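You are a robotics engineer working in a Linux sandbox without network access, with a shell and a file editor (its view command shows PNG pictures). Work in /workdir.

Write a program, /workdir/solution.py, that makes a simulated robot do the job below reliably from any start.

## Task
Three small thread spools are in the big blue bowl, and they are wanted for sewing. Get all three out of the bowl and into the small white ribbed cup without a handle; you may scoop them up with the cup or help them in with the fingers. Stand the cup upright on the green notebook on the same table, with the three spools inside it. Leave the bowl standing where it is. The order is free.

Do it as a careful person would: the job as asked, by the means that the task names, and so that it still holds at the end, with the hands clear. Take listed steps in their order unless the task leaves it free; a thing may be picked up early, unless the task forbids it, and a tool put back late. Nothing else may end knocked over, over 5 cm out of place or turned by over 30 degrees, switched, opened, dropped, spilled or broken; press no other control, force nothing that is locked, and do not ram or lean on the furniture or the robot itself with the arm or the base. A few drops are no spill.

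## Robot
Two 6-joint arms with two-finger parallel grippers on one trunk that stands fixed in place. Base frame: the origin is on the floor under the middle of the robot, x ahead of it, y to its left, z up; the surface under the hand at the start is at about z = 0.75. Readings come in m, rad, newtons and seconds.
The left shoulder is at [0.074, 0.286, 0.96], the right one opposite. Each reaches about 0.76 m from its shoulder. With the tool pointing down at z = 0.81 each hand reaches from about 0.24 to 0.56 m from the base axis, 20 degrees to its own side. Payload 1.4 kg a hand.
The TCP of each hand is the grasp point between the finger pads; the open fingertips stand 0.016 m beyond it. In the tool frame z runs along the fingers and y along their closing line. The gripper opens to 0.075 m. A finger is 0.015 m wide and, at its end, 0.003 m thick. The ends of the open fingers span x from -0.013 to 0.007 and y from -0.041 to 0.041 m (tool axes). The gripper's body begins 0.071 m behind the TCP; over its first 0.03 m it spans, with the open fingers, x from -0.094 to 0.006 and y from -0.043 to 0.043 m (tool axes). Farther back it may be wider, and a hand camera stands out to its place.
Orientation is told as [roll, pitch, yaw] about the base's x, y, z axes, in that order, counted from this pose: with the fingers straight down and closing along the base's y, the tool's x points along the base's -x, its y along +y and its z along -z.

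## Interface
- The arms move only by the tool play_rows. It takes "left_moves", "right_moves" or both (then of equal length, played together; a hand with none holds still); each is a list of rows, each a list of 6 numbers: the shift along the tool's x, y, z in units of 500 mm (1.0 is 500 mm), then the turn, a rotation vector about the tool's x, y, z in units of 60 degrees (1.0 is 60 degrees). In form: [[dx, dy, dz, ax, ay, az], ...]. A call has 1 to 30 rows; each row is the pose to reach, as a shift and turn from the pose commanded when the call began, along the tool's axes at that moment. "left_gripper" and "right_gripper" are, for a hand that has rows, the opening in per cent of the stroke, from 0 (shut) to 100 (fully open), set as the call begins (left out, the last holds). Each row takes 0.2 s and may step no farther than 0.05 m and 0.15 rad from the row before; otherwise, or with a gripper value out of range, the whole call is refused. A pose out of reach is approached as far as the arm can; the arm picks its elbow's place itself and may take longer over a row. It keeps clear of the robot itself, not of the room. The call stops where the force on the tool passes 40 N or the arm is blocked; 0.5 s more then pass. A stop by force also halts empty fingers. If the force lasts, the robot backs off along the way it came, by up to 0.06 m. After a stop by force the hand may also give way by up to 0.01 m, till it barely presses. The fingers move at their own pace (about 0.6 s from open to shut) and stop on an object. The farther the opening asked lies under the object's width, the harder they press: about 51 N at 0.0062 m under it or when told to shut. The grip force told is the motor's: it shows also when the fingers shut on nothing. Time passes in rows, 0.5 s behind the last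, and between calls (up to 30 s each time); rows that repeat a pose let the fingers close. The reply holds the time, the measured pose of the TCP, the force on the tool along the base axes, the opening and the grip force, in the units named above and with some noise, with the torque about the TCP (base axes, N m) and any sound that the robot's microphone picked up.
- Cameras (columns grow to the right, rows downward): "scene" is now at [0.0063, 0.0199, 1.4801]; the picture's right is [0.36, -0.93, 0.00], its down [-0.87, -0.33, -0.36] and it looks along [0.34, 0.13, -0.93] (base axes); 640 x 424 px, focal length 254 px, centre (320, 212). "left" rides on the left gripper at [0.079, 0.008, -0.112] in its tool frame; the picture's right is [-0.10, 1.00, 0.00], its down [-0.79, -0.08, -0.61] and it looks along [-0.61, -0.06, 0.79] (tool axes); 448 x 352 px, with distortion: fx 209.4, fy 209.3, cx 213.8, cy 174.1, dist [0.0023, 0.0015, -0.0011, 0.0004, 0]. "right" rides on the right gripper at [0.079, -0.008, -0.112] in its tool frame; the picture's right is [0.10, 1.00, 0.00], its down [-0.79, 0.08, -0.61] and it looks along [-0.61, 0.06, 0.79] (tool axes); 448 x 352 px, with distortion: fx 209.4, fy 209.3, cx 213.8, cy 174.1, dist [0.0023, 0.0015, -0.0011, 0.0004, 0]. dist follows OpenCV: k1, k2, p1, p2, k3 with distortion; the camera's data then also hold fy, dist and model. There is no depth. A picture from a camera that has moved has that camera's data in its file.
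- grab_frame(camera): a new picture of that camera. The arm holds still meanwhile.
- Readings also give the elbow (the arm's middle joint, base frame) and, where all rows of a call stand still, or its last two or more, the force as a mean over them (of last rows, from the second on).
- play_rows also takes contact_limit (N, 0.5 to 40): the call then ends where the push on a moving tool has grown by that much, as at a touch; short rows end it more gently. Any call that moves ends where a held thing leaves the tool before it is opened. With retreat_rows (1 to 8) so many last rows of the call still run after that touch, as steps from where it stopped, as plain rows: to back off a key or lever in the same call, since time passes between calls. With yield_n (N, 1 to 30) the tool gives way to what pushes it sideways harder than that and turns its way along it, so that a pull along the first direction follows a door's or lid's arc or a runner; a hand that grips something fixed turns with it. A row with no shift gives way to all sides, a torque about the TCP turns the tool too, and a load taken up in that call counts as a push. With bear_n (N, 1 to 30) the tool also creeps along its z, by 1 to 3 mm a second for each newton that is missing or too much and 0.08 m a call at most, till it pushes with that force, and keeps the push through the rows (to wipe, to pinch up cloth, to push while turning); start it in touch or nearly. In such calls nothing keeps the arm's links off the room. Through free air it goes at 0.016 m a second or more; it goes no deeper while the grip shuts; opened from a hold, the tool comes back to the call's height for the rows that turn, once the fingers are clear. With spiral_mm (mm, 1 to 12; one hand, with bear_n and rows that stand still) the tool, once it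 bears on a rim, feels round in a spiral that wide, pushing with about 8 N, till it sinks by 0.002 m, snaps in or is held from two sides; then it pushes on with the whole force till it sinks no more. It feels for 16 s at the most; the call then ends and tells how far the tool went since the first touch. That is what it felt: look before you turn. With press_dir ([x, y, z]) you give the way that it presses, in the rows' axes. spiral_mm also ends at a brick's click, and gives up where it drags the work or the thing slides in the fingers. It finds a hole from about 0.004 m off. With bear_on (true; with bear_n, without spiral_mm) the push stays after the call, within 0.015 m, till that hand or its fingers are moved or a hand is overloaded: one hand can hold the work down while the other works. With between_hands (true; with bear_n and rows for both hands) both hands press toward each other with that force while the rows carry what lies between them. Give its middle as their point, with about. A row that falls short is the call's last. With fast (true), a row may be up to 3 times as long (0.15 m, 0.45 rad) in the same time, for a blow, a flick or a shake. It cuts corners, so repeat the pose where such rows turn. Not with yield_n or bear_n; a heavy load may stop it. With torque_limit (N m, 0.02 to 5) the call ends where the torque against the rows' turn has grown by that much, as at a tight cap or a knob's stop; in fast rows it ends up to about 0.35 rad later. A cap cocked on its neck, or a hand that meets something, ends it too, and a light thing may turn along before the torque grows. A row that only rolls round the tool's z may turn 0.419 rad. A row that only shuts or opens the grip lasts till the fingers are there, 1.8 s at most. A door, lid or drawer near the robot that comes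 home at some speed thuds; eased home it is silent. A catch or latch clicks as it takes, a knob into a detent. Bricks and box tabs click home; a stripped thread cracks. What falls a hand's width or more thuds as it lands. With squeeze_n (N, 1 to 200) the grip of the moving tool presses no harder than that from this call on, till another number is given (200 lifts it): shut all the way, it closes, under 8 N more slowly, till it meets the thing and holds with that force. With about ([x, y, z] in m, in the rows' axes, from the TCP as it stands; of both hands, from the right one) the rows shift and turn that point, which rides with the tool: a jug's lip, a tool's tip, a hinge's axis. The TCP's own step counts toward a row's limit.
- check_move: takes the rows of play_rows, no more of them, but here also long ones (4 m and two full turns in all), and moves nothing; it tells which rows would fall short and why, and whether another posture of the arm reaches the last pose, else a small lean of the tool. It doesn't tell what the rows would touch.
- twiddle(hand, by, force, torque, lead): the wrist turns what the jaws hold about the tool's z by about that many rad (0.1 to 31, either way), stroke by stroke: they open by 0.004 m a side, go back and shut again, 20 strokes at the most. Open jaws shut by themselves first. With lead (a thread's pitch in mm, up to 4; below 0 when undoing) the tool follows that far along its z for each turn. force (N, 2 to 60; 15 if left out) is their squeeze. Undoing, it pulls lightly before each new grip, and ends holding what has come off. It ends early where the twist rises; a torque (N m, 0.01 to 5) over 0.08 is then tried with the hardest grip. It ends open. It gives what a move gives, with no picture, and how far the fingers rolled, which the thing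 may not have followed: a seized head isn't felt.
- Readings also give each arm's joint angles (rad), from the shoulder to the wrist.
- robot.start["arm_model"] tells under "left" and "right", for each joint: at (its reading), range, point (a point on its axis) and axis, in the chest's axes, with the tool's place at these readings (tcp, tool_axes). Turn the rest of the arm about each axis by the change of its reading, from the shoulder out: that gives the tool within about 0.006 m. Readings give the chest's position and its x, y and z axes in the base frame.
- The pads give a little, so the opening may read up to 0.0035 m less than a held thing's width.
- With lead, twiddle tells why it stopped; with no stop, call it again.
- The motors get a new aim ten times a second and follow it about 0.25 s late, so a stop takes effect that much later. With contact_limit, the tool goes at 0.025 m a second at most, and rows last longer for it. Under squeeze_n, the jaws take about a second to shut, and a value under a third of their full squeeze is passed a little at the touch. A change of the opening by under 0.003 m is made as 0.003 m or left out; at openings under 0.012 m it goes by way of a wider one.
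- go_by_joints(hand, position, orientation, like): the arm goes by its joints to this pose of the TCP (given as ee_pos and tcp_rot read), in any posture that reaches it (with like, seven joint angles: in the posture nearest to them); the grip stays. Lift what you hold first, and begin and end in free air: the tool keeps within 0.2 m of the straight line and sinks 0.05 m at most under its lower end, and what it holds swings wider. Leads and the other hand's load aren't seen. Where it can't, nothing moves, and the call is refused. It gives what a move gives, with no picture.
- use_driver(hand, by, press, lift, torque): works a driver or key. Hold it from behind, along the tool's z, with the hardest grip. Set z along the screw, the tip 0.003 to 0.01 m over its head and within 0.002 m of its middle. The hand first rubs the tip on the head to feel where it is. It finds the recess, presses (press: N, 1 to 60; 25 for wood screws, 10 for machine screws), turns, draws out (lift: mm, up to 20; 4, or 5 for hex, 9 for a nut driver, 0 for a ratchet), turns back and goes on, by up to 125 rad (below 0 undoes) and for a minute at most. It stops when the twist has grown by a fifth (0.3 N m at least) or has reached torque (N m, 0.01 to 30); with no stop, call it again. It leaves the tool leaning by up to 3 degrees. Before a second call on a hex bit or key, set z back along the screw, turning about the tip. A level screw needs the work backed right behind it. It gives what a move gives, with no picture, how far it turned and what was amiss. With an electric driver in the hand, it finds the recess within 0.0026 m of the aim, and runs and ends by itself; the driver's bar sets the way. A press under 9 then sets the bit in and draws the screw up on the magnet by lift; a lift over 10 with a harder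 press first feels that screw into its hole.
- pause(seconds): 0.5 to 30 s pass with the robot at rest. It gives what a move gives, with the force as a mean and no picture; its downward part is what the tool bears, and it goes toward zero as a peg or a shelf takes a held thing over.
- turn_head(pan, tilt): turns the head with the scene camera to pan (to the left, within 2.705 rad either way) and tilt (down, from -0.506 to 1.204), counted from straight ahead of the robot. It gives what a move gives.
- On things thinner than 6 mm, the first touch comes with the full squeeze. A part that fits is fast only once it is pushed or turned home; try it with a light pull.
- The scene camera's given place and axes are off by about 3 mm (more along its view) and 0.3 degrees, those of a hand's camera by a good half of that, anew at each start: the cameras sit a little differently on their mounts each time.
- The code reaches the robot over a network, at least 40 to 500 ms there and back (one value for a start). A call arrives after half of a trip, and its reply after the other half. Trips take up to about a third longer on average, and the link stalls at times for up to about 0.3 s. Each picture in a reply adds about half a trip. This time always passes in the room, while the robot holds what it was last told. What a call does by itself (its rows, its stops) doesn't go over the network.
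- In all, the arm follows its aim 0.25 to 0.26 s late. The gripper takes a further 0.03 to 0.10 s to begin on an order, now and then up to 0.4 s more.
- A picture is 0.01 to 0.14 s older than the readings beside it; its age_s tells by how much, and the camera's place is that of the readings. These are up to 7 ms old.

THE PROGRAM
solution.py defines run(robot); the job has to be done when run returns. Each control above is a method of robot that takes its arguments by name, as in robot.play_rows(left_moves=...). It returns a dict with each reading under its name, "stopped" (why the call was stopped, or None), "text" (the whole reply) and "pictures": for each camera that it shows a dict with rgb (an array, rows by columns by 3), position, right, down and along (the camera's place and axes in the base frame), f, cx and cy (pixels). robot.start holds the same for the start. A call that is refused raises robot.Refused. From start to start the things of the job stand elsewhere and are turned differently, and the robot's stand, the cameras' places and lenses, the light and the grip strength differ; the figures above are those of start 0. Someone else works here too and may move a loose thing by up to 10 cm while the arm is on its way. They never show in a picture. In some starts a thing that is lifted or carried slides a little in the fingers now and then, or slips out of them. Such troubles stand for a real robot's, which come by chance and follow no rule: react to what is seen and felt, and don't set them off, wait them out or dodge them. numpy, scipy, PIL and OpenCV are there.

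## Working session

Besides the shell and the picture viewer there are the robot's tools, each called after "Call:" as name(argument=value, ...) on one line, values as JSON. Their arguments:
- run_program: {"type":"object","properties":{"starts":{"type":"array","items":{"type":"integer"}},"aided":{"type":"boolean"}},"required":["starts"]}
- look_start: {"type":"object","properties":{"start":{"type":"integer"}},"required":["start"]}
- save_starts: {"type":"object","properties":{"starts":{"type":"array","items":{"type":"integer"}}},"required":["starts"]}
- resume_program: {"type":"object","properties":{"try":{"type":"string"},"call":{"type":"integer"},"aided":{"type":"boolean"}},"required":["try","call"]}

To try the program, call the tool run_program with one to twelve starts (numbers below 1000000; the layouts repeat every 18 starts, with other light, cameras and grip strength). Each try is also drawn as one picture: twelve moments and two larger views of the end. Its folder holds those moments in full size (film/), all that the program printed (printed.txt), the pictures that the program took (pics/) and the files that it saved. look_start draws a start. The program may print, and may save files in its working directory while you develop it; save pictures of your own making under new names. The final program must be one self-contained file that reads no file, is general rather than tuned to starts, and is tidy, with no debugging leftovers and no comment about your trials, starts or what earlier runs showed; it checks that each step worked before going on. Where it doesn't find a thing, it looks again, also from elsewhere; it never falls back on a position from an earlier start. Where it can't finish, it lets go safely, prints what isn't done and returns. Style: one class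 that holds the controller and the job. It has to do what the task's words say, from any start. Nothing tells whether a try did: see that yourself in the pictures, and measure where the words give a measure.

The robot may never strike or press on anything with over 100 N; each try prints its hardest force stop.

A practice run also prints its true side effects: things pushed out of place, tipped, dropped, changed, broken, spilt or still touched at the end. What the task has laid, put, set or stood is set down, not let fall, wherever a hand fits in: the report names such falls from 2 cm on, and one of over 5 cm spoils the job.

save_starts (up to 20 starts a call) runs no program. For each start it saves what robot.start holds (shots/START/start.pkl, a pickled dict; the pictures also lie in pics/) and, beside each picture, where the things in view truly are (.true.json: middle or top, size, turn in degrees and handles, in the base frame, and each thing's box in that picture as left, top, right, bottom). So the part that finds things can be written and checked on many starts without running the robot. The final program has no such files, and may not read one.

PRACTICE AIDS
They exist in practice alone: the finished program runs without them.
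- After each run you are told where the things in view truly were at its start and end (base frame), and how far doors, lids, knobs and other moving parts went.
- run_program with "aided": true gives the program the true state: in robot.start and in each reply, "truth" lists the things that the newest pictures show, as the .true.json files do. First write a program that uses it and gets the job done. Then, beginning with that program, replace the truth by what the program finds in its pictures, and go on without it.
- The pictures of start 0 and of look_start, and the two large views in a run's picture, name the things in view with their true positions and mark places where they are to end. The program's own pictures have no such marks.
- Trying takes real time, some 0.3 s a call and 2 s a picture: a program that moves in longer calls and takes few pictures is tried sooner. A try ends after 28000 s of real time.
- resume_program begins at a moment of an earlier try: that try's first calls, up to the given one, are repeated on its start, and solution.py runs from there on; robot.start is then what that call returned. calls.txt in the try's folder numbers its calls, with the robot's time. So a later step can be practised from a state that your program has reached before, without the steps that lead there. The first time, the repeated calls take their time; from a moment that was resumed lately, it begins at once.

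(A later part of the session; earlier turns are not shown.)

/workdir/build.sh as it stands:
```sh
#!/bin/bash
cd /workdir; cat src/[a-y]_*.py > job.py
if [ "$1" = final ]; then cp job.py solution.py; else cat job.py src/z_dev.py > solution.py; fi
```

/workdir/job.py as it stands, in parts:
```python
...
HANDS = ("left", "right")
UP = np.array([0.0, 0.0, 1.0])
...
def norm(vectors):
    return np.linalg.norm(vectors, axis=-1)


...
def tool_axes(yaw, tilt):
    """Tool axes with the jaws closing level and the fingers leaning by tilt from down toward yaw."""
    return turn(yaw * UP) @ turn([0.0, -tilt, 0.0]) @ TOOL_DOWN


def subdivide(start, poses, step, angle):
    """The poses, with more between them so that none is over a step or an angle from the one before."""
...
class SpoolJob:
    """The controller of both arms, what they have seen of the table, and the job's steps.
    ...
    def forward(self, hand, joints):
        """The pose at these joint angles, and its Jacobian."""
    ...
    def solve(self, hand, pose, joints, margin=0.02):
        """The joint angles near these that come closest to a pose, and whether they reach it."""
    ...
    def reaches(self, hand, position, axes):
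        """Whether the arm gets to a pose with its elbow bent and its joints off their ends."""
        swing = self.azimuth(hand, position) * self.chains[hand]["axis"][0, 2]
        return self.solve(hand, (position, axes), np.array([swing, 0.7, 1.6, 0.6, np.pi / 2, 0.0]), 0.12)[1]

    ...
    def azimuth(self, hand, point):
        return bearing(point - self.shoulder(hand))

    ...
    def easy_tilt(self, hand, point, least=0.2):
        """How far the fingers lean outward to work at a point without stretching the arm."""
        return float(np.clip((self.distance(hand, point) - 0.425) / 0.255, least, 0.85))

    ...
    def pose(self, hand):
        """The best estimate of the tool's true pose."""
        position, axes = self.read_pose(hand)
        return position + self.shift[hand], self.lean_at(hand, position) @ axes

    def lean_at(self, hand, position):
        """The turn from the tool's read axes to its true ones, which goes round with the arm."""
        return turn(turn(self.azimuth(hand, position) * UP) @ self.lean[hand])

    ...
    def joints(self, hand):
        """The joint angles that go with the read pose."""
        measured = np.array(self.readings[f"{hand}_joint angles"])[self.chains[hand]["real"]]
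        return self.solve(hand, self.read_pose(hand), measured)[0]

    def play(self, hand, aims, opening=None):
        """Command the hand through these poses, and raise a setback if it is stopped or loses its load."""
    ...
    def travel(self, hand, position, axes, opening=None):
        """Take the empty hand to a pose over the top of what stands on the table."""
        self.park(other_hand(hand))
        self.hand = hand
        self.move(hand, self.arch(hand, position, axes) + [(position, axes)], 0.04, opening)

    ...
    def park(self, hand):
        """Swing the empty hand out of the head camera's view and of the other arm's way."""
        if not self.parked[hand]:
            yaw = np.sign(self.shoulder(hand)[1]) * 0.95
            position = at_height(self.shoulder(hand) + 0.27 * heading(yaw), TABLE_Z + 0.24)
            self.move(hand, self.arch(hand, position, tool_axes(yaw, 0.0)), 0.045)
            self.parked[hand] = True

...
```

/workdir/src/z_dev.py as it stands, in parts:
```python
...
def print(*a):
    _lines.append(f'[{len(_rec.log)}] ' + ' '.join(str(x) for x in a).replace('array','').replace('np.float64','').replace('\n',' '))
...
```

```bash
cd /workdir && cat src/d_job.py
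```

```text
    # ------------------------------------------------------------------ planning

    def hand_points(self, opening):
        """Points on the fingers, the gripper's body and the camera's housing, in the tool frame."""
        points = [CAMERA_POINT + 0.02 * (2 * np.array(corner) - 1) for corner in np.ndindex(2, 2, 2)]
        points += itertools.product((-0.094, -0.044, 0.006), (-0.043, 0.0, 0.043), (-0.071,))
        for rise in (0, 0.005, 0.01, 0.015, 0.02, 0.025, 0.03, 0.037, 0.047, 0.06):
            thickness = np.interp(rise, (0, 0.021, 0.037, 0.06), (0.003, 0.007, 0.014, 0.028))
            for part in np.linspace(0, 1, 4):
                for y in (opening / 2, opening / 2 + 0.003 + (thickness - 0.003) * (1 - 0.6 * part)):
                    x = 0.006 - part * (0.01 + 0.9 * rise)
                    points += [(x, y, 0.016 - rise), (x, -y, 0.016 - rise)]
        return np.array(points)

    def over_finger(self, tilt, depth):
        """The point in the tool frame that lies midway across the fingers, a depth above their ends."""
        upward = tool_axes(0.0, tilt).T @ UP
        middle = unit(np.array([-0.42, 0.0, -1.0]))
        return FINGERTIP + middle * (depth - 0.005 * abs(np.sin(tilt))) / (middle @ upward)

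    def underside(self, axes):
        """The way from the TCP to the middle of where the held thing would stand, with the tool at these axes."""
        centre, axis = axes @ self.held[0], axes @ self.held[1]
        if self.load == "spool":
            return centre - self.spool_height(axis) * UP
        return centre - CUP["height"] * axis - CUP["foot"] * norm(axis[:2]) * UP

    def wall_gap(self, points, kind):
        """The distance of points from a vessel's wall."""
        vessel, rim = VESSELS[kind], self.rims[kind]
        half = vessel["wall"] / 2
        top = np.array([vessel["radius"] - half, -half])
        down = np.array([vessel["inner"] + half, vessel["floor"] - vessel["height"]]) - top
        offset = np.stack([norm((points - rim)[..., :2]), points[..., 2] - rim[2]], -1) - top
        return norm(offset - np.clip(offset @ down / (down @ down), 0, 1)[..., None] * down) - half

    def spool_gap(self, points, spool):
        """The distance of points from a spool; negative inside it."""
        along = (points - spool[0]) @ spool[1]
        across = norm(points - spool[0] - along[..., None] * spool[1])
        beyond = np.stack([np.abs(along) - SPOOL_HALF, across - SPOOL_RADIUS], -1)
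        return norm(np.maximum(beyond, 0)) + np.minimum(beyond.max(axis=-1), 0)

    def clearance(self, points, spools, kinds=("bowl", "cup")):
        """How close each set of points comes to these spools and vessels."""
        gaps = [self.wall_gap(points, kind) for kind in kinds] + [self.spool_gap(points, s) for s in spools]
        return np.min(gaps, axis=(0, -1))

    def clutter_cost(self, points):
        """A cost for points that may be near other things: both over them and in line with them from the head."""
        gaps = np.maximum(self.on_map(self.table["free"], points), self.on_map(self.table["free"], self.behind(points)))
        return 150 * max(0.02 - gaps.min(), 0)

    def cheapest(self, hand, options, lift):
        """Of (cost, pose, ...) options, the cheapest that can be reached, also when lifted.

        A pose costs more for each time that one like it was gone for already.
        """

        def cost(option):
            position, axes = option[1]
            return option[0] + 1.5 * sum(norm(position - p) < 0.012 and np.trace(axes.T @ a) > 2.85 for p, a in self.tried)

        for option in sorted(options, key=cost):
            position, axes = option[1]
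            if self.reaches(hand, position + lift * UP, axes) and self.reaches(hand, position, axes):
                self.tried.append(option[1])
                return option
        raise RuntimeError(f"the work is out of the {hand} hand's reach")

    def hand_for(self, *points):
        """The hand that reaches these points more easily; in doubt, the one that is at work."""
        return min(HANDS, key=lambda hand: max(self.distance(hand, p) for p in points) - 0.03 * (hand == self.hand))

    def room(self, points):
        """How far a cup at these points would be from the bowl and the other things."""
        from_bowl = norm((points - self.rims["bowl"])[..., :2]) - BOWL["radius"]
        return np.minimum(self.on_map(self.table["free"], points), from_bowl) - CUP["radius"]

    def awkwardness(self, points):
        """How unhandy these places are for filling the cup and for carrying it on."""
        cost = norm((points - self.rims["bowl"])[..., :2])
        for hand, easy in (("right", 0.44), ("left", 0.5)):
            distance = self.distance(hand, points)
            cost += 2 * np.maximum(distance - easy, 0) + 2 * np.maximum(0.33 - distance, 0)
        return cost

    def loading_place(self):
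        """A free place on the table, near the bowl and within easy reach of both hands."""
        points = self.table_points(TABLE_Z)[::2, ::2].reshape(-1, 3)
        slack = np.minimum.reduce([self.room(points) - 0.004,
                                   self.on_map(self.table["inside"], points) - CUP["radius"] + 0.012,
                                   -self.notebook_margin(points) - CUP["radius"]])
        return points[np.argmin(20 * np.maximum(0.018 - slack, 0) + self.awkwardness(points))]

    def cup_route(self, start, goal):
        """Points from start to goal along which the cup stays over the table and clear of things."""
        bends = lattice((start + goal) / 2, 0.3, 0.012)
        parts = np.linspace(0, 1, 31)[:, None, None]
        tracks = (1 - parts) ** 2 * start + 2 * parts * (1 - parts) * bends + parts ** 2 * goal
        tight = np.maximum(0.025 - self.room(tracks), 0)
        overhang = np.maximum(0.04 - self.on_map(self.table["inside"], tracks), 0)
        length = norm(np.diff(tracks, axis=0)).sum(axis=0)
        cost = length + 3000 * np.mean(tight ** 2, axis=0) + 1000 * np.mean(overhang ** 2, axis=0)
        return tracks[::5, np.argmin(cost)]

    def spools(self, kind):
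        """The spools that were last seen in a vessel."""
        return [(self.rims[kind] + centre, axis) for centre, axis in self.contents[kind]]

    def next_slot(self):
        """Where the next spool should stand, from the cup's centre, so that a gap stays for a finger."""
        rim = self.rims["cup"]
        side = heading(self.azimuth("left", rim) + np.pi / 2)
        gap = bearing(-side if side @ (self.rims["bowl"] - rim) > 0 else side)
        for angle in (np.pi, 1.3, -1.3, 0.0):
            slot = 0.0205 * heading(gap + angle)
            if all(norm((centre - slot)[:2]) > 0.02 for centre, _ in self.contents["cup"]):
                break
        return slot

    # ------------------------------------------------------------------ looking closely

    def look_at(self, hand, point, distance, roll=0.0):
        """The open hand's view of a point from a distance, from as nearly above as the arm reaches."""
        ahead = self.cameras[hand]["origin"] + distance * SIGHT
        for tilt in np.arange(-0.15, 0.9, 0.1):
            axes = tool_axes(self.azimuth(hand, point), tilt) @ turn(roll * UP)
            if self.reaches(hand, point - axes @ ahead, axes):
                break
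        self.travel(hand, point - axes @ ahead, axes, STROKE)
        return self.hand_view(hand)

    def inspect(self, kind, expected, hand=None):
        """Count the spools in a vessel, from other sides too while fewer are seen than expected."""
        rim, spools = self.rims[kind], []
        hand = hand or self.hand_for(rim)
        second = other_hand(hand) if self.distance(other_hand(hand), rim) < 0.58 else hand
        for eye, roll in ((hand, (0.0, 0.4, -0.4)[self.setbacks % 3]), (hand, 0.9), (second, -0.7)):
            view = self.look_at(eye, rim, VESSELS[kind]["look"], roll)
            self.anchor(eye, view, kind)
            spools = max(self.spools_in(view, kind), spools, key=len)
            if len(spools) >= expected:
                break
        self.contents[kind] = [(centre - rim, axis) for centre, axis in spools]
        print("inspect", kind, self.contents[kind])
        return len(spools)

    def find_stray(self):
        """A spool that has fallen on the table or the notebook, or None."""
        self.survey()
        now, first = self.table, self.first_table
        change = norm(now["colours"] - first["colours"]) * ~(now["vessels"] | first["vessels"]) * (now["inside"] > 0)
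        change = (blur(change, 2.5) - blur(change, 10.0)).ravel()
        points = self.table_points(TABLE_Z).reshape(-1, 3)
        places = [points[i] for i in peaks(points, change, 0.05, 5) if change[i] > 6]
        print("stray places", places, [change[i] for i in peaks(points, change, 0.05, 5)])
        places += [self.behind(rim + VESSELS[kind]["radius"] * heading(bearing(rim))) for kind, rim in self.rims.items()]
        for place in places:
            hand = self.hand_for(place)
            if self.distance(hand, place) < 0.66:
                spool = self.spool_near(self.look_at(hand, place + 0.015 * UP, 0.24), place)
                if spool is not None:
                    return spool
        return None

    def home_in(self, hand, locate, *heights):
        """Come down on the pose that locate(view) gives, lining up over it at each of the heights.

        Returns how far above that pose the hand was held up.
        """
        for height, below in zip(heights, heights[1:] + (0.0,)):
            for tolerance in (0.0025, 0.0025, 0.0035, 0.0045):
                position, axes = locate(self.hand_view(hand))
                error = position + height * UP - self.pose(hand)[0]
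                print("home", height, error, self.shift[hand], self.settle(hand, position + height * UP, axes))
                if norm(error[:2]) < tolerance and abs(error[2]) < 2 * tolerance:
                    break
            else:
                raise RuntimeError(f"the {hand} hand could not be lined up")
            left = self.lower(hand, position + below * UP, axes)
            print("left", left, position + below * UP - self.pose(hand)[0])
            if left > 0.005:
                break
        return left + below

    # ------------------------------------------------------------------ moving the cup

    def pinch_options(self, hand, goal):
        """Poses in which to pinch the cup's wall, with their costs."""
        rim, points = self.rims["cup"], self.hand_points(PINCH_OPENING)
        least = max(self.easy_tilt(hand, rim, 0.35), self.easy_tilt(hand, goal, 0.35))
        for swing, tilt, side, depth in itertools.product(np.arange(-1.6, 1.61, 0.1), (least, least + 0.12), (1, -1),
                                                          (0.031, 0.027, 0.023, 0.015)):
            axes = tool_axes(self.azimuth(hand, rim) + swing, tilt)
            position = rim + side * 0.04 * axes[:, 1] - axes @ self.over_finger(tilt, depth)
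            gap = self.clearance(position + points @ axes.T, self.spools("cup"), ("bowl",))
            cost = 400 * max(0.003 - gap, 0) + 30 * max(0.015 - gap, 0) + self.clutter_cost(position + points @ axes.T)
            cost += 0.6 * abs(swing) + 2 * tilt + 5 * self.distance(hand, position) - 60 * depth
            yield cost, (position, axes), gap

    def take_cup(self, hand, goal):
        """Pinch the cup's wall so that the hand can take it to a goal."""
        self.inspect("cup", len(self.contents["cup"]), hand)
        cost, pose, gap = self.cheapest(hand, self.pinch_options(hand, goal), 0.06)
        print("pinch", pose[0] - self.rims["cup"], "gap", gap, cost)

        def locate(view):
            self.anchor(hand, view, "cup")
            return pose

        self.travel(hand, pose[0] + 0.06 * UP, pose[1], PINCH_OPENING)
        if self.home_in(hand, locate, 0.04) > 0.007:
            raise RuntimeError("a finger did not get into the cup")
        self.grip(hand, "cup", (self.rims["cup"], UP))

    def watch_cup(self, hand):
        """Measure anew how the cup hangs in the fingers, and return the view."""
        (position, axes), view = self.pose(hand), self.hand_view(hand)
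        centres = lattice(position + axes @ self.held[0], 0.02, 0.004, np.arange(-7, 2) * 0.005)
        for rim, axis in self.rim_fits(view, "cup", tilted(centres, np.arange(-2, 3) * 0.12), [0.02, 0.02, 0.02, 0.1, 0.1])[:1]:
            self.held = (rim - position) @ axes, axis @ axes
            print("held cup", self.held, self.width(hand))
        return view

    def carry_cup(self, goal):
        """Take the cup, low over the table, to a place on it or on the notebook, and stand it there."""
        start = self.rims["cup"]
        hand = self.hand_for(start, goal)
        self.take_cup(hand, goal)
        route, first_axes = self.cup_route(start, goal), self.pose(hand)[1]
        height = self.ground(route).max() + 0.02

        def over(point, z=height):
            axes = turn((self.azimuth(hand, point) - self.azimuth(hand, start)) * UP) @ first_axes
            return at_height(point, z) - self.underside(axes), axes

        self.settle(hand, *over(start), 0.004, 2)
        for first in range(0, len(route) - 1, 2):
            self.watch_cup(hand)
            self.move(hand, [over(point) for point in route[first:first + 3]], 0.018)
        view = self.watch_cup(hand)
        if self.notebook_margin(goal) > 0:
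            print("notebook", self.notebook, self.find_notebook(view))
            self.notebook = self.find_notebook(view) or self.notebook
            goal = self.notebook[0]
        self.settle(hand, *over(goal), 0.004, 2)
        print("down", self.lower(hand, *over(goal, goal[2] - 0.004)))
        self.let_go(hand)
        self.survey()
        print("cup now", self.rims["cup"], "goal", goal)

    # ------------------------------------------------------------------ moving spools

    def pick_options(self, hand, spool, others):
        """Poses in which to take a spool near the end that is to be its top, with their costs."""
        (centre, axis), points = spool, self.hand_points(PICK_OPENING)
        azimuth, floor = self.azimuth(hand, centre), centre[2] - self.spool_height(axis)
        if abs(axis[2]) > 0.9:
            least = max(self.easy_tilt(hand, point, 0.3) for point in (centre, self.rims["cup"]))
            grips = [(UP, tilt, 0.0185, self.over_finger(tilt, 0.013), 3 * tilt) for tilt in least + np.arange(3) * 0.1]
        else:
            grips = [(top, tilt, 0.008, self.over_finger(0.0, 0.008), 4 + 4 * abs(tilt - np.clip(tilt, *PLACE_TILTS[0])))
                     for top in (axis, -axis) for tilt in np.outer((1, -1), np.arange(0.9, 1.6, 0.15)).ravel()]
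        for (top, tilt, along, pad, cost), yaw in itertools.product(grips, np.arange(-3.2, 3.1, 0.2)):
            axes = turn_between(UP, top) @ tool_axes(azimuth + yaw, tilt)
            swing = abs(wrap(bearing(axes[:, 1]) - np.pi / 2 - azimuth))
            if axes[2, 2] < -0.6 and swing < 1.85:
                position = centre + along * top - axes @ pad
                hand_there = position + points @ axes.T
                gap = min(self.clearance(hand_there, others), hand_there[:, 2].min() - floor + 0.003)
                cost += 300 * max(0.006 - gap, 0) + 0.5 * swing + self.clutter_cost(hand_there)
                yield cost, (position, axes), (centre, top), gap

    def pick_spool(self, hand, spools, kind):
        """Take the handiest of these spools, which are in the bowl or, with no kind of vessel, in the open."""
        options = [option + (index,) for index, spool in enumerate(spools)
                   for option in self.pick_options(hand, spool, spools[:index] + spools[index + 1:])]
        cost, (position, axes), spool, gap, index = self.cheapest(hand, options, 0.078)
        print("pick", spool, "gap", gap, cost)
        offset = position - spool[0]

        def locate(view):
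            nonlocal spool
            if kind is not None:
                self.anchor(hand, view, kind)
            spool = self.spool_again(view, spool, kind)
            return spool[0] + offset, axes

        self.travel(hand, position + 0.06 * UP, axes, PICK_OPENING)
        if self.home_in(hand, locate, 0.026 if spool[1][2] > 0.9 else 0.034) > 0.005:
            raise RuntimeError("the fingers did not get round the spool")
        self.grip(hand, "spool", spool)
        self.held = tuple(vector * [1, 0, 1] for vector in self.held)
        if kind is not None:
            del self.contents[kind][index]

    def best_slot(self, kind, axes):
        """The cost and the pose of standing the held spool in a vessel, with room round it and the fingers."""
        vessel, spools = VESSELS[kind], self.spools(kind)
        slots = lattice(np.zeros(3), vessel["inner"] - SPOOL_RADIUS, vessel["inner"] / 25)
        positions = self.rims[kind] + (vessel["floor"] - vessel["height"] - 0.001) * UP + slots - self.underside(axes)
        body = np.vstack([ring(SPOOL_RADIUS, 16)[0] + along * UP for along in (-0.02, 0, 0.02)])
        body = self.held[0] + body @ turn_between(UP, unit(self.held[1])).T
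        gaps = np.minimum(self.clearance(positions[:, None] + body @ axes.T, spools, (kind,)),
                          self.clearance(positions[:, None] + self.hand_points(RELEASE_OPENING) @ axes.T, spools))
        costs = 500 * np.maximum(vessel["spacing"] - gaps, 0) + 120 * norm(slots - self.next_slot() * (kind == "cup"))
        return costs.min(), (positions[np.argmin(costs)], axes), gaps[np.argmin(costs)]

    def place_options(self, hand, kind):
        """Poses in which to stand the held spool in a vessel, as upright as may be, with their costs."""
        azimuth, (position, axes) = self.azimuth(hand, self.rims[kind]), self.pose(hand)
        now = wrap(bearing(axes[:, 1]) - np.pi / 2 - self.azimuth(hand, position))
        upright = np.arctan2(-self.held[1][0], -self.held[1][2])
        for tilt in {np.clip(upright, *limits) for limits in PLACE_TILTS}:
            for swing in np.arange(max(now - 2.2, -1.6), min(now + 2.2, 1.61), 0.16):
                cost, pose, gap = self.best_slot(kind, tool_axes(azimuth + swing, tilt))
                yield cost + 0.2 * abs(swing) + 0.15 * abs(swing - now) + 8 * abs(tilt - upright), pose, gap

    def place_spool(self, hand, kind):
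        """Lift the held spool over the rims and stand it in a vessel."""
        cost, (goal, axes), gap = self.cheapest(hand, self.place_options(hand, kind), 0.075)
        print("slot", goal + self.underside(axes) - self.rims[kind], "gap", gap, cost, "held", self.held)
        height = self.rims["bowl"][2] + 0.018
        position, start_axes = self.pose(hand)
        self.move(hand, [(at_height(position, height - self.underside(start_axes)[2]), start_axes)], 0.018)
        self.move(hand, [(at_height(goal, height - self.underside(axes)[2]), axes)], 0.025)

        def locate(view):
            self.anchor(hand, view, kind)
            if (self.pose(hand)[0] + self.underside(axes))[2] > self.rims["cup"][2]:
                self.held = self.held_spool(hand, view)
            return self.best_slot(kind, axes)[1]

        if self.home_in(hand, locate, 0.053, 0.024) > 0.015:
            raise RuntimeError(f"the spool did not go into the {kind}")
        self.let_go(hand)

    # ------------------------------------------------------------------ the job

    def load_spool(self):
        """Put one more spool into the cup, or first bring the cup near. False if none is found outside it."""
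        missing = SPOOL_COUNT - len(self.contents["cup"])
        if self.inspect("bowl", missing):
            kind, spools = "bowl", self.spools("bowl")
        else:
            kind, spools = None, [self.find_stray() if missing else None]
            if spools[0] is None:
                return False
        hand, cup, place = self.hand_for(self.rims["bowl"] if kind else spools[0][0]), self.rims["cup"], self.loading_place()
        handy = norm((cup - place)[:2]) < 0.04 or self.awkwardness(cup) < self.awkwardness(place) + 0.08
        print("loading place", place, "cup", cup, handy)
        if handy or (kind is None and self.distance(hand, cup) < 0.5):
            self.pick_spool(hand, spools, kind)
            self.place_spool(hand, "cup")
            self.stowed = min(self.stowed + 1, SPOOL_COUNT)
        else:
            self.carry_cup(place)
        return True

    def is_delivered(self):
        return self.notebook_margin(self.rims["cup"]) > CUP["radius"] + 0.008

    def step(self):
        """See how the job stands and do the next thing. False if there is nothing left to do."""
        if min(self.inspect("cup", self.stowed), self.stowed) < SPOOL_COUNT and self.load_spool():
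            return True
        self.survey()
        if self.is_delivered():
            return False
        cup, goal = self.rims["cup"], self.notebook[0]
        too_far = self.distance(self.hand_for(goal), cup) > 0.6
        self.carry_cup(self.loading_place() if too_far else goal)
        return True

    def free_hand(self):
        """Set down what the hand holds, a spool back in the bowl if that can be done, and lift the hand clear."""
        hand = self.hand
        if self.load == "spool" and self.holds(hand, "spool"):
            with contextlib.suppress(RuntimeError):
                self.place_spool(hand, "bowl")
        if self.load and self.holds(hand, self.load):
            position, axes = self.pose(hand)
            foot = position + self.underside(axes)
            self.lower(hand, position - (foot[2] - self.ground(foot) + 0.003) * UP, axes)
        self.let_go(hand)
        self.shift[hand], self.lean[hand] = np.zeros(3), np.zeros(3)

    def run(self):
        for hand in HANDS:
            self.hand_view(hand, self.robot.start["pictures"][hand])
        in_order, finished = False, False
        for _ in range(MOST_STEPS):
            try:
                if not in_order:
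                    self.free_hand()
                    self.survey()
                    print("survey", self.rims, self.notebook)
                in_order, finished = True, not self.step()
            except (RuntimeError, self.robot.Refused) as setback:
                print(f"Setback: {setback}.")
                in_order, self.setbacks = False, self.setbacks + 1
            if finished:
                break
        else:
            with contextlib.suppress(RuntimeError, self.robot.Refused):
                self.free_hand()
                self.park(self.hand)
        self.report(finished)

    def report(self, finished):
        seen = len(self.contents["cup"])
        if finished and seen == SPOOL_COUNT:
            print(f"Done: the cup stands on the notebook with all three spools in it. {self.setbacks}")
        else:
            where = "stands on" if finished else "was not seen standing on"
            print(f"Not done: {seen} of the three spools were seen in the cup, which {where} the notebook.")


def run(robot):
    SpoolJob(robot).run()
```

```bash
cd /workdir && cat src/z_dev.py ev.py res.py
```

```text
# ---- development wrapper (not part of the final program) ----
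import pickle, traceback
np.set_printoptions(precision=4, suppress=True, linewidth=200)
class _Rec:
    def __init__(s, robot): s.r = robot; s.start = robot.start; s.Refused = robot.Refused; s.log = []
    def __getattr__(s, name):
        def call(**kw):
            rep = getattr(s.r, name)(**kw)
            keep = dict(rep)
            keep['pictures'] = {k: {**v, 'rgb': cv2.imencode('.png', v['rgb'])[1]} for k, v in rep['pictures'].items()}
            s.log.append((name, kw, keep)); return rep
        return call
_lines = []
def print(*a):
    _lines.append(f'[{len(_rec.log)}] ' + ' '.join(str(x) for x in a).replace('array','').replace('np.float64','').replace('\n',' '))
def run(robot):
    global _rec
    rec = _rec = _Rec(robot)
    try:
        SpoolJob(rec).run()
    except Exception:
        print(traceback.format_exc())
    finally:
        open('notes.txt', 'w').write('\n'.join(_lines) + '\n')
        import builtins; builtins.print(_lines[-1][-600:])
        pickle.dump((robot.start, rec.log), open('log.pkl', 'wb'))
"""events of aided runs: things that moved while not held, slides, stops"""
import pickle,sys,numpy as np
from job import *
np.set_printoptions(precision=3,suppress=True,linewidth=220)
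for run in sys.argv[1:]:
    start,log=pickle.load(open(f'runs/{run}/log.pkl','rb')); print('==',run)
    last={}; held=None; spools=[np.array(t['centre']) for t in start.get('truth',[]) if t['name']=='thread spool']; tilts=[0]*3
    for i,(n,kw,r) in enumerate(log,1):
        if n!='play_rows': continue
        h='left' if 'left_moves' in kw else 'right'
        p=np.array(r[h+'_ee_pos']); A=Rotation.from_euler('xyz',r[h+'_tcp_rot']).as_matrix()@TOOL_DOWN; w=r[h+'_gripper_width']; g=r[h+'_finger_force']
        if r['stopped']: print(i,'STOP',r['stopped'],'w',w)
        for l in r['text'].split('\n'):
            if l.startswith(('sound','heard')): print(i,l)
        T=r.get('truth',[])
        for t in T:
            c=np.array(t['centre']); k=t['name']
            if k in('sorting dish','washing bowl','notebook'):
                if k in last and norm(c-last[k])>0.004 and not(k=='sorting dish' and g>10 and w<.015): print(i,k,'moved',last[k],c-last[k],'tcp',p)
                last[k]=c
        if g>10:
            k='sorting dish' if (w<.015 and held is None) or (held and held[0]=='sorting dish') else 'thread spool'
            C=[t for t in T if t['name']==k]
            if C:
                t=min(C,key=lambda t:norm(t['centre']-p)); rel=(t['centre']-p)@A
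                if held and (norm(rel-held[1])>0.005 or abs(t['tilt']-held[2])>4 or abs(w-held[3])>.001): print(i,k,'in hand',held[1],'->',rel,'tilt',held[2],t['tilt'],'w',held[3],w,'at',t['centre'],'rows',len(kw[h+'_moves']))
                held=(k,rel,t['tilt'],w)
        else: held=None
        tl=sorted(t['tilt'] for t in T if t['name']=='thread spool' and t['tilt']>8)
        if tl!=last.get('tl',[]) and len([t for t in T if t['name']=='thread spool'])==3: print(i,'spool tilts',tl); last['tl']=tl
"""residuals of settling, from the notes"""
import sys,re,numpy as np
np.set_printoptions(precision=1,suppress=True)
for run in sys.argv[1:]:
    H=[];L=[]
    for l in open(f'runs/{run}/notes.txt'):
        v=[np.array(x.split(),float) for x in re.findall(r'\[([-\d. e]+)\]',l)[1:]] if ' home ' in l or '] left ' in l else None
        if ' home ' in l: H.append(v[-1])
        elif v: L.append(v[-1])
    H=1000*np.array(H);L=1000*np.array(L); f=lambda A:(np.percentile(np.hypot(A[:,0],A[:,1]),[50,90,100]),np.percentile(abs(A[:,2]),[50,90,100]))
    print(run,len(H),'settle xy,z',*f(H),' lower xy,z',*f(L))
```

```bash
cd /workdir && cat jl.py; cat > x_fric.py <<'EOF'

import pickle
def run(robot):
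    j = SpoolJob(robot); rng = np.random.default_rng(int(abs(robot.start['right_ee_pos'][0])*1e4)); out = []
    j.park('left'); hand = 'right'
    for k in range(14):
        p = np.array([rng.uniform(.4,.55), rng.uniform(-.25,0), 0.9]); tilt = j.easy_tilt(hand, p, 0.3)
        axes = tool_axes(j.azimuth(hand, p) + rng.uniform(-1.2, 1.2), tilt)
        if not j.reaches(hand, p, axes): continue
        j.travel(hand, p, axes)
        for m in range(16):
            q0 = j.joints(hand)
            size = rng.choice([0.002, 0.004, 0.008, 0.016]); rows = int(rng.choice([1, 2, 4]))
            d = rng.normal(size=3); d *= size / norm(d)
            goal = j.solve(hand, (j.pose(hand)[0] + d, axes), q0)[0]
            F = np.array([2.5, 12, 6, 6, 4, 3]) / 1000 * rng.uniform(0.3, 1.6, 6)
            a0 = j.solve(hand, j.aim[hand], q0)[0]
            lead = np.sign(goal - q0) * F
            aims = [j.forward(hand, q0 + (goal - q0) * (r + 1) / rows + lead)[:2] for r in range(rows)]
            j.play(hand, aims)
            raw = np.array(j.readings[f"{hand}_joint angles"])[j.chains[hand]["real"]]
            out.append((k, rows, q0, a0, goal + lead, j.joints(hand), raw))
    pickle.dump(out, open('fr.pkl', 'wb'))
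EOF
./build.sh; cat job.py x_fric.py > solution.py
```

```text
import sys
from replay import *
tiles=[]
for k,run in enumerate(sys.argv[1:]):
    start,log=pickle.load(open(f'runs/{run}/log.pkl','rb')); r=R(); r.start=start; j=SpoolJob(r)
    h='right'; aim=j.read_pose(h); q=j.joints(h); c0=q; D=[]
    for i,(n,kw,rep) in enumerate(log,1):
        if n!='play_rows' or h+'_moves' not in kw: continue
        rows=np.array(kw[h+'_moves']); P=[(aim[0]+aim[1]@row[:3]*.5, aim[1]@turn(row[3:]*np.pi/3)) for row in rows[-2:]]; aim=P[-1]
        j.readings.update(rep); m=j.joints(h); c=j.solve(h,aim,m)[0]
        if rep['stopped']: aim=j.read_pose(h); c=m
        if len(rows)<=6 and h+'_gripper' not in kw: D.append(np.c_[m-q,c-m,c-c0,c-q,np.full(6,len(rows)/1000)])
        q=m; c0=c
    D=np.array(D)*1000; row=[]
    for a in range(6):
        im=np.full((260,260,3),255,np.uint8); P=lambda x,y:(int(130+2.5*x),int(130-2.5*y))
        for g in range(-50,51,10): cv2.line(im,P(g,-50),P(g,50),(225,)*3 if g else (0,0,0)); cv2.line(im,P(-50,g),P(50,g),(225,)*3 if g else (0,0,0))
        cv2.line(im,P(-50,-50),P(50,50),(150,150,150))
        for d in D[:,a]: cv2.circle(im,P(d[3],d[0]),2,(200,0,0) if d[4]<1.5 else (0,0,220),-1)
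        cv2.putText(im,f'{run} j{a}',(5,15),0,.45,(0,0,0)); row.append(im)
    tiles.append(np.hstack(row))
cv2.imwrite('/tmp/m.png',np.vstack(tiles))
```

Call:
run_program(starts=[0,1,5], aided=true)

```text
start 0: the program ran to its end; ended at 270 s after 239 calls; force stops 0; side effects: none; picture: runs/007_start0/film.png
truly, at the start (base frame, m): thread spool middle [0.52, -0.08, 0.775], turned 90.0 degrees; sorting dish middle [0.417, -0.238, 0.773], turned 96.0 degrees; thread spool middle [0.52, -0.02, 0.775], turned 90.0 degrees; thread spool middle [0.47, -0.05, 0.775], turned 90.0 degrees; notebook middle [0.427, 0.272, 0.756], turned 79.0 degrees; washing bowl middle [0.5, -0.05, 0.781], turned 90.0 degrees; rubber roller middle [0.634, 0.084, 0.762], turned 98.0 degrees; roller drum middle [0.625, 0.15, 0.766], turned to 0.6 degrees (shut 0.0, open 360.0); felt pen cap middle [0.681, -0.315, 0.888], turned -141.0 degrees; felt pen cap middle [0.681, -0.334, 0.894], turned -91.0 degrees
truly, at the end (base frame, m): thread spool middle [0.52, -0.08, 0.775], turned 90.0 degrees; sorting dish middle [0.417, -0.238, 0.773], turned 96.0 degrees; thread spool middle [0.52, -0.02, 0.775], turned 90.0 degrees; thread spool middle [0.47, -0.05, 0.775], turned 90.0 degrees; notebook middle [0.427, 0.272, 0.756], turned 79.0 degrees; washing bowl middle [0.5, -0.05, 0.781], turned 90.0 degrees; rubber roller middle [0.634, 0.084, 0.762], turned 98.0 degrees; felt pen cap middle [0.681, -0.315, 0.888], turned -141.0 degrees; lamp cut-out middle [0.726, -0.076, 0.75], its own corners [[0.736, -0.103, 0.75], [0.739, -0.071, 0.75], [0.708, -0.064, 0.75], [0.721, -0.1, 0.75]], 100% lying open; felt pen cap middle [0.681, -0.334, 0.894],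 turned -91.0 degrees; roller drum middle [0.625, 0.15, 0.766], turned to 0.6 degrees (shut 0.0, open 360.0); felt pen cap middle [0.692, -0.351, 0.886], turned -41.0 degrees; envelope cut-out middle [0.735, 0.004, 0.75], its own corners [[0.748, -0.023, 0.75], [0.755, 0.028, 0.751], [0.722, 0.033, 0.751], [0.715, -0.019, 0.75]], 100% lying open; permanent marker cap middle [0.72, -0.324, 0.877], turned 90.0 degrees; whiteboard marker cap middle [0.72, -0.341, 0.871], turned 28.0 degrees; plant cut-out middle [0.749, 0.065, 0.75], its own corners [[0.77, 0.066, 0.75], [0.766, 0.077, 0.75], [0.733, 0.073, 0.751], [0.741, 0.048, 0.75]], 100% lying open
truly, parts that move: roller drum turns from 0 (shut) to 360 (open) degrees: 0.6 at the start, 0.6 to 0.6 on the way, 0.6 at the end

start 1: the program ran to its end; ended at 257 s after 222 calls; force stops 0; side effects: none; picture: runs/007_start1/film.png
truly, at the start (base frame, m): thread spool middle [0.57, -0.08, 0.775], turned 90.0 degrees; sorting dish middle [0.593, -0.321, 0.773], turned 141.0 degrees; thread spool middle [0.57, -0.02, 0.775], turned 90.0 degrees; thread spool middle [0.52, -0.05, 0.775], turned 90.0 degrees; notebook middle [0.465, 0.27, 0.756], turned -141.0 degrees; washing bowl middle [0.55, -0.05, 0.781], turned 90.0 degrees; roller drum middle [0.675, 0.15, 0.766], turned to 0.6 degrees (shut 0.0, open 360.0); rubber roller middle [0.684, 0.084, 0.762], turned 98.0 degrees; felt pen cap middle [0.732, -0.315, 0.888], turned -141.0 degrees; felt pen cap middle [0.731, -0.333, 0.894], turned -91.0 degrees; gel pen cap middle [0.742, -0.297, 0.882], turned 172.0 degrees
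truly, at the end (base frame, m): thread spool middle [0.57, -0.08, 0.775], turned 90.0 degrees; sorting dish middle [0.593, -0.321, 0.773], turned 141.0 degrees; thread spool middle [0.57, -0.02, 0.775], turned 90.0 degrees; thread spool middle [0.52, -0.05, 0.775], turned 90.0 degrees; notebook middle [0.465, 0.27, 0.756], turned -141.0 degrees; washing bowl middle [0.55, -0.05, 0.781], turned 90.0 degrees; felt pen cap middle [0.732, -0.315, 0.888], turned -141.0 degrees; felt pen cap middle [0.731, -0.333, 0.894], turned -91.0 degrees; gel pen cap middle [0.742, -0.297, 0.882], turned 172.0 degrees; felt pen middle [0.741, -0.316, 0.827], turned -141.0 degrees; felt pen cap middle [0.742, -0.35, 0.886], turned -41.0 degrees; ballpoint pen cap middle [0.756, -0.287, 0.876], turned 128.0 degrees; felt pen middle [0.74, -0.331, 0.83], turned -91.0 degrees; felt pen middle [0.749, -0.345, 0.826], turned -41.0 degrees; ballpoint pen middle [0.76, -0.294, 0.821], turned 128.0 degrees; permanent marker cap middle [0.77, -0.323, 0.877], turned 90.0 degrees
truly, parts that move: roller drum turns from 0 (shut) to 360 (open) degrees: 0.6 at the start, 0.6 to 0.6 on the way, 0.6 at the end

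start 5: the program ran to its end; ended at 292 s after 222 calls; force stops 0; side effects: none; picture: runs/007_start5/film.png
truly, at the start (base frame, m): thread spool middle [0.52, -0.08, 0.775], turned 90.0 degrees; sorting dish middle [0.438, -0.339, 0.773], turned 133.0 degrees; thread spool middle [0.52, -0.02, 0.775], turned 90.0 degrees; thread spool middle [0.47, -0.05, 0.775], turned 90.0 degrees; notebook middle [0.424, 0.325, 0.756], turned 35.0 degrees; washing bowl middle [0.5, -0.05, 0.781], turned 90.0 degrees; roller drum middle [0.625, 0.15, 0.766], turned to 0.6 degrees (shut 0.0, open 360.0); felt pen cap middle [0.681, -0.315, 0.888], turned -141.0 degrees; felt pen cap middle [0.681, -0.334, 0.894], turned -91.0 degrees; rubber roller middle [0.634, 0.084, 0.762], turned 98.0 degrees; gel pen cap middle [0.692, -0.297, 0.882], turned 172.0 degrees; felt pen cap middle [0.692, -0.351, 0.886], turned -41.0 degrees; ballpoint pen cap middle [0.706, -0.287, 0.876], turned 127.0 degrees; felt pen middle [0.69, -0.316, 0.827], turned -141.0 degrees; felt pen middle [0.69, -0.331, 0.83], turned -91.0 degrees; gel pen middle [0.698, -0.302, 0.824], turned 172.0 degrees
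truly, at the end (base frame, m): thread spool middle [0.52, -0.08, 0.775], turned 90.0 degrees; sorting dish middle [0.438, -0.339, 0.773], turned 133.0 degrees; thread spool middle [0.52, -0.02, 0.775], turned 90.0 degrees; thread spool middle [0.47, -0.05, 0.775], turned 90.0 degrees; notebook middle [0.424, 0.325, 0.756], turned 35.0 degrees; washing bowl middle [0.5, -0.05, 0.781], turned 90.0 degrees; gel pen cap middle [0.692, -0.297, 0.882], turned 172.0 degrees; felt pen cap middle [0.681, -0.315, 0.888], turned -141.0 degrees; ballpoint pen cap middle [0.706, -0.287, 0.876], turned 127.0 degrees; felt pen cap middle [0.681, -0.334, 0.894], turned -91.0 degrees; gel pen middle [0.698, -0.302, 0.824], turned 172.0 degrees; felt pen middle [0.69, -0.316, 0.827], turned -141.0 degrees; ballpoint pen middle [0.709, -0.294, 0.821], turned 127.0 degrees; pencil middle [0.724, -0.289, 0.84], turned 80.0 degrees; felt pen middle [0.69, -0.331, 0.83], turned -91.0 degrees; felt pen cap middle [0.692, -0.351, 0.886], turned -41.0 degrees
truly, parts that move: roller drum turns from 0 (shut) to 360 (open) degrees: 0.6 at the start, 0.6 to 0.6 on the way, 0.6 at the end
```

```bash
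cd /workdir && cat > /tmp/fr.py <<'EOF'
import pickle,numpy as np,cv2,sys
tiles=[]
for run in sys.argv[1:]:
    D=pickle.load(open(f'runs/{run}/fr.pkl','rb')); row=[]
    for a in range(6):
        im=np.full((260,260,3),255,np.uint8); P=lambda x,y:(int(130+3*x),int(130-6*y))
        for g in range(-40,41,10): cv2.line(im,P(g,-20),P(g,20),(225,)*3 if g else (0,0,0))
        for g in range(-20,21,5): cv2.line(im,P(-40,g),P(40,g),(225,)*3 if g else (0,0,0))
        cv2.line(im,P(-20,-20),P(20,20),(150,150,150))
        for k,rows,q0,a0,a1,q1,raw in D:
            cv2.circle(im,P(1000*(a1-q0)[a],1000*(a1-q1)[a]),2,{1:(200,0,0),2:(0,160,0),4:(0,0,220)}[rows],-1)
        cv2.putText(im,f'{run} j{a}',(5,15),0,.45,(0,0,0)); row.append(im)
    tiles.append(np.hstack(row))
cv2.imwrite('/tmp/m.png',np.vstack(tiles))
EOF
python3 /tmp/fr.py 007_start0 007_start1 007_start5
```

```text
(no output)
```

View /tmp/m.png

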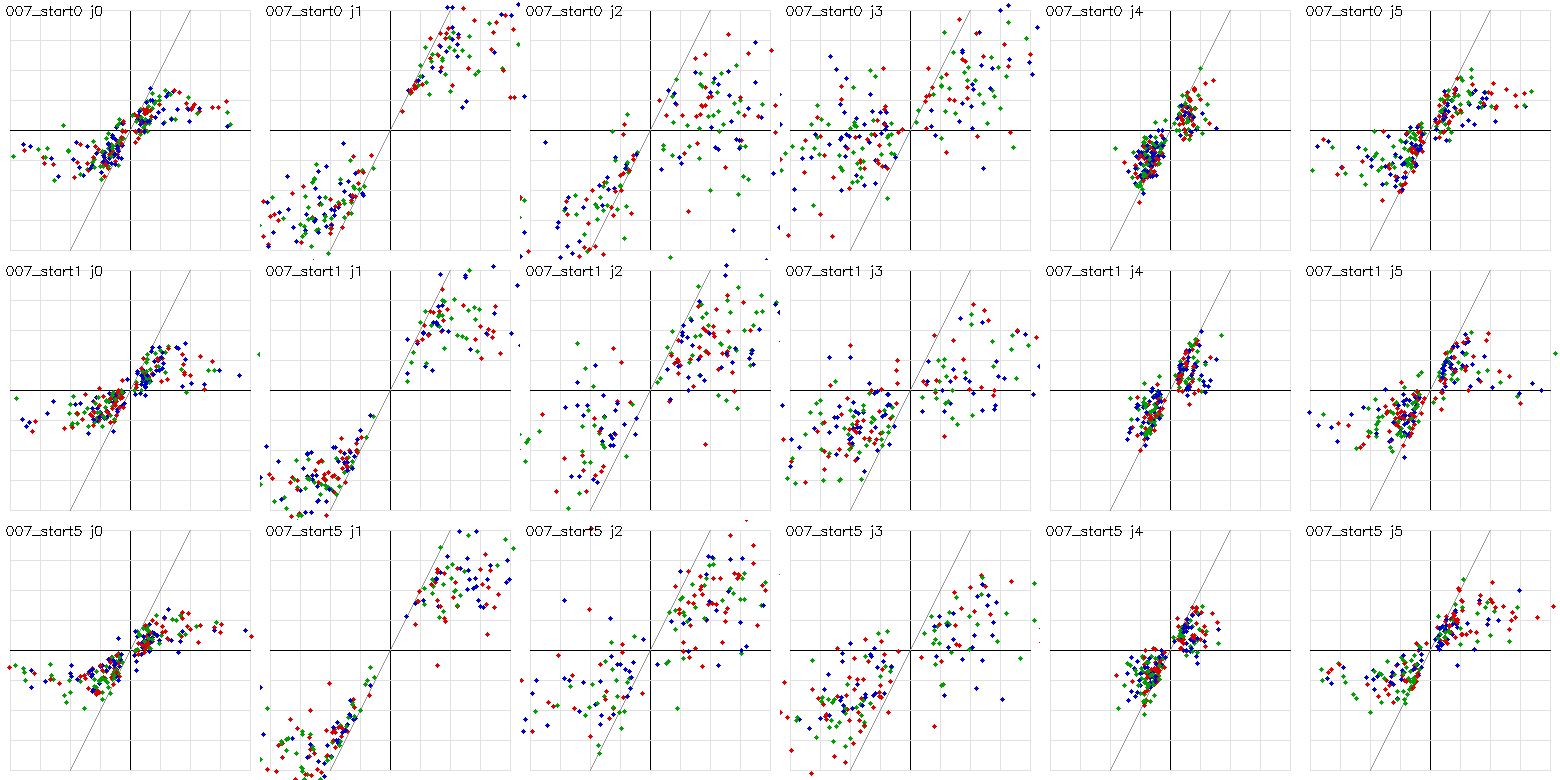

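```bash
cd /workdir && cat > /tmp/fr2.py <<'EOF'
import pickle,numpy as np,sys
sys.path.insert(0,'/workdir')
from job import *
from scipy.optimize import least_squares
np.set_printoptions(precision=2,suppress=True,linewidth=200)
class R: pass
for run in sys.argv[1:]:
    D=pickle.load(open(f'runs/{run}/fr.pkl','rb'))
    r=R(); r.start=pickle.load(open(f'shots/{run.split("start")[1]}/start.pkl','rb')); j=SpoolJob(r)
    K=np.array([d[0] for d in D]); rows=np.array([d[1] for d in D]); q0,a0,a1,q1,raw=(np.array([d[i] for d in D]) for i in range(2,7))
    dd=q1-raw
    for k in set(K): dd[K==k]-=dd[K==k].mean(0)
    print(run,'solved-raw std',1000*dd.std(0),'mean',1000*(q1-raw).mean(0))
    print(' corr j2,j3 lead',np.corrcoef((a1-q1)[:,1:4].T).ravel())
    J=np.array([j.forward('right',q)[2] for q in q1])
    def pred(x):
        f,b=x[:6],x[6:]; return np.clip(q0,a1-b-f,a1-b+f)
    def res(x): return np.einsum('nij,nj->ni',J,pred(x)-q1)*[1,1,1,.1,.1,.1]*1000
    x=least_squares(lambda x:res(x).ravel(),np.r_[np.array([3,12,6,5,4,4])/1000,np.zeros(6)],x_scale=1e-3).x
    print(' f',1000*x[:6],'bias',1000*x[6:],'res',res(x).std(0),[res(x)[rows==n].std(0)[:3] for n in (1,2,4)])
    e=res(x); print(' autocorr',[np.corrcoef(e[1:,i],e[:-1,i])[0,1].round(2) for i in range(6)])
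    print(' per pose mean',np.array([e[K==k].mean(0)[:3] for k in set(K)]).std(0))
EOF
python3 /tmp/fr2.py 007_start0 007_start1 007_start5
```

```text
007_start0 solved-raw std [0.63 0.96 1.47 1.3  0.88 0.83] mean [ 0.07 -1.09  1.14 -0.23  0.09 -0.05]
 corr j2,j3 lead [ 1.   -0.66  0.45 -0.66  1.   -0.86  0.45 -0.86  1.  ]
 f [ 3.12 13.72  7.56  3.84  2.71  4.14] bias [-0.81 -0.66 -5.7   2.44 -2.17 -0.35] res [0.89 0.78 1.38 0.26 0.42 0.25] [array([0.92, 0.73, 1.64]), array([0.84, 0.84, 1.26]), array([0.92, 0.77, 1.2 ])]
 autocorr [np.float64(0.2), np.float64(0.11), np.float64(-0.05), np.float64(0.15), np.float64(0.14), np.float64(0.04)]
 per pose mean [0.38 0.3  0.51]
007_start1 solved-raw std [0.67 0.96 1.38 1.22 0.9  0.84] mean [ 0.11 -0.3   0.08  0.23  0.04  0.09]
 corr j2,j3 lead [ 1.   -0.67  0.5  -0.67  1.   -0.84  0.5  -0.84  1.  ]
 f [ 2.86 12.78  7.36  4.74  2.46  4.2 ] bias [-0.28 -4.33  3.92 -5.35 -1.06 -1.16] res [0.76 0.73 1.17 0.28 0.36 0.26] [array([0.79, 0.8 , 1.29]), array([0.71, 0.64, 1.12]), array([0.77, 0.72, 1.09])]
 autocorr [np.float64(0.2), np.float64(0.19), np.float64(0.21), np.float64(0.19), np.float64(0.14), np.float64(-0.0)]
 per pose mean [0.25 0.19 0.27]
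007_start5 solved-raw std [0.67 1.02 1.63 1.28 0.85 0.91] mean [-0.12  0.7  -0.96  0.39 -0.02 -0.14]
 corr j2,j3 lead [ 1.   -0.72  0.59 -0.72  1.   -0.9   0.59 -0.9   1.  ]
 f [ 2.96 12.13  5.54  3.6   2.63  4.75] bias [-0.99 -3.54  2.19 -4.01 -0.85  0.65] res [0.82 0.77 1.18 0.24 0.39 0.25] [array([0.81, 0.78, 1.33]), array([0.84, 0.77, 1.17]), array([0.8 , 0.75, 1.04])]
 autocorr [np.float64(-0.01), np.float64(0.11), np.float64(-0.06), np.float64(0.05), np.float64(0.09), np.float64(0.06)]
 per pose mean [0.31 0.22 0.33]
```

```bash
cd /workdir && cat > x_fric.py <<'EOF'

import pickle
F2 = np.array([3.0, 13.0, 7.0, 4.0, 2.6, 4.3]) / 1000
class New(SpoolJob):
    def move(self, hand, poses, step=0.03, opening=None):
        if self.mode is None: return SpoolJob.move(self, hand, poses, step, opening)
        ramp, gain = self.mode
        joints, aims = self.joints(hand), []
        for position, axes in subdivide(self.pose(hand), poses, step, 4 * max(step, 0.015)):
            goal = self.solve(hand, (position - self.shift[hand], self.lean_at(hand, position).T @ axes), joints)[0]
            lead = F2 * np.clip((goal - joints) / ramp, -1, 1)
            joints = goal
            aims.append(self.forward(hand, joints + lead + self.sag[hand])[:2])
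        self.play(hand, aims, opening)
        self.sag[hand] = np.clip(self.sag[hand] + gain * np.clip(joints - self.joints(hand), -0.006, 0.006), -0.015, 0.015)
def run(robot):
    j = New(robot); j.sag = {h: np.zeros(6) for h in HANDS}; j.mode = (0.002, 0.25)
    rng = np.random.default_rng(int(abs(robot.start['right_ee_pos'][0])*1e4)); out = []
    j.park('left'); hand = 'right'
    modes = [(0.002, 0.25), None, (0.001, 0.15), (0.004, 0.25)]
    for k in range(24):
        j.mode = modes[k % 4]
        while True:
            p = np.array([rng.uniform(.4,.55), rng.uniform(-.25,0), 0.92]); tilt = j.easy_tilt(hand, p, 0.3)
            axes = tool_axes(j.azimuth(hand, p) + rng.uniform(-1.2, 1.2), tilt)
            if j.reaches(hand, p, axes): break
        j.travel(hand, p, axes)
        for m in range(4):
            d = rng.normal(size=3); d *= rng.choice([0.002, 0.004, 0.008]) / norm(d)
            if m == 3: d = d / 4 - 0.013 * UP
            p = p + d; E = []
            for t in range(3):
                j.move(hand, [(p, axes)], 0.012); E.append(p - j.pose(hand)[0])
            out.append((k % 4, m, E))
    pickle.dump(out, open('fr.pkl', 'wb'))
EOF
cat job.py x_fric.py > solution.py
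```

```text
(no output)
```

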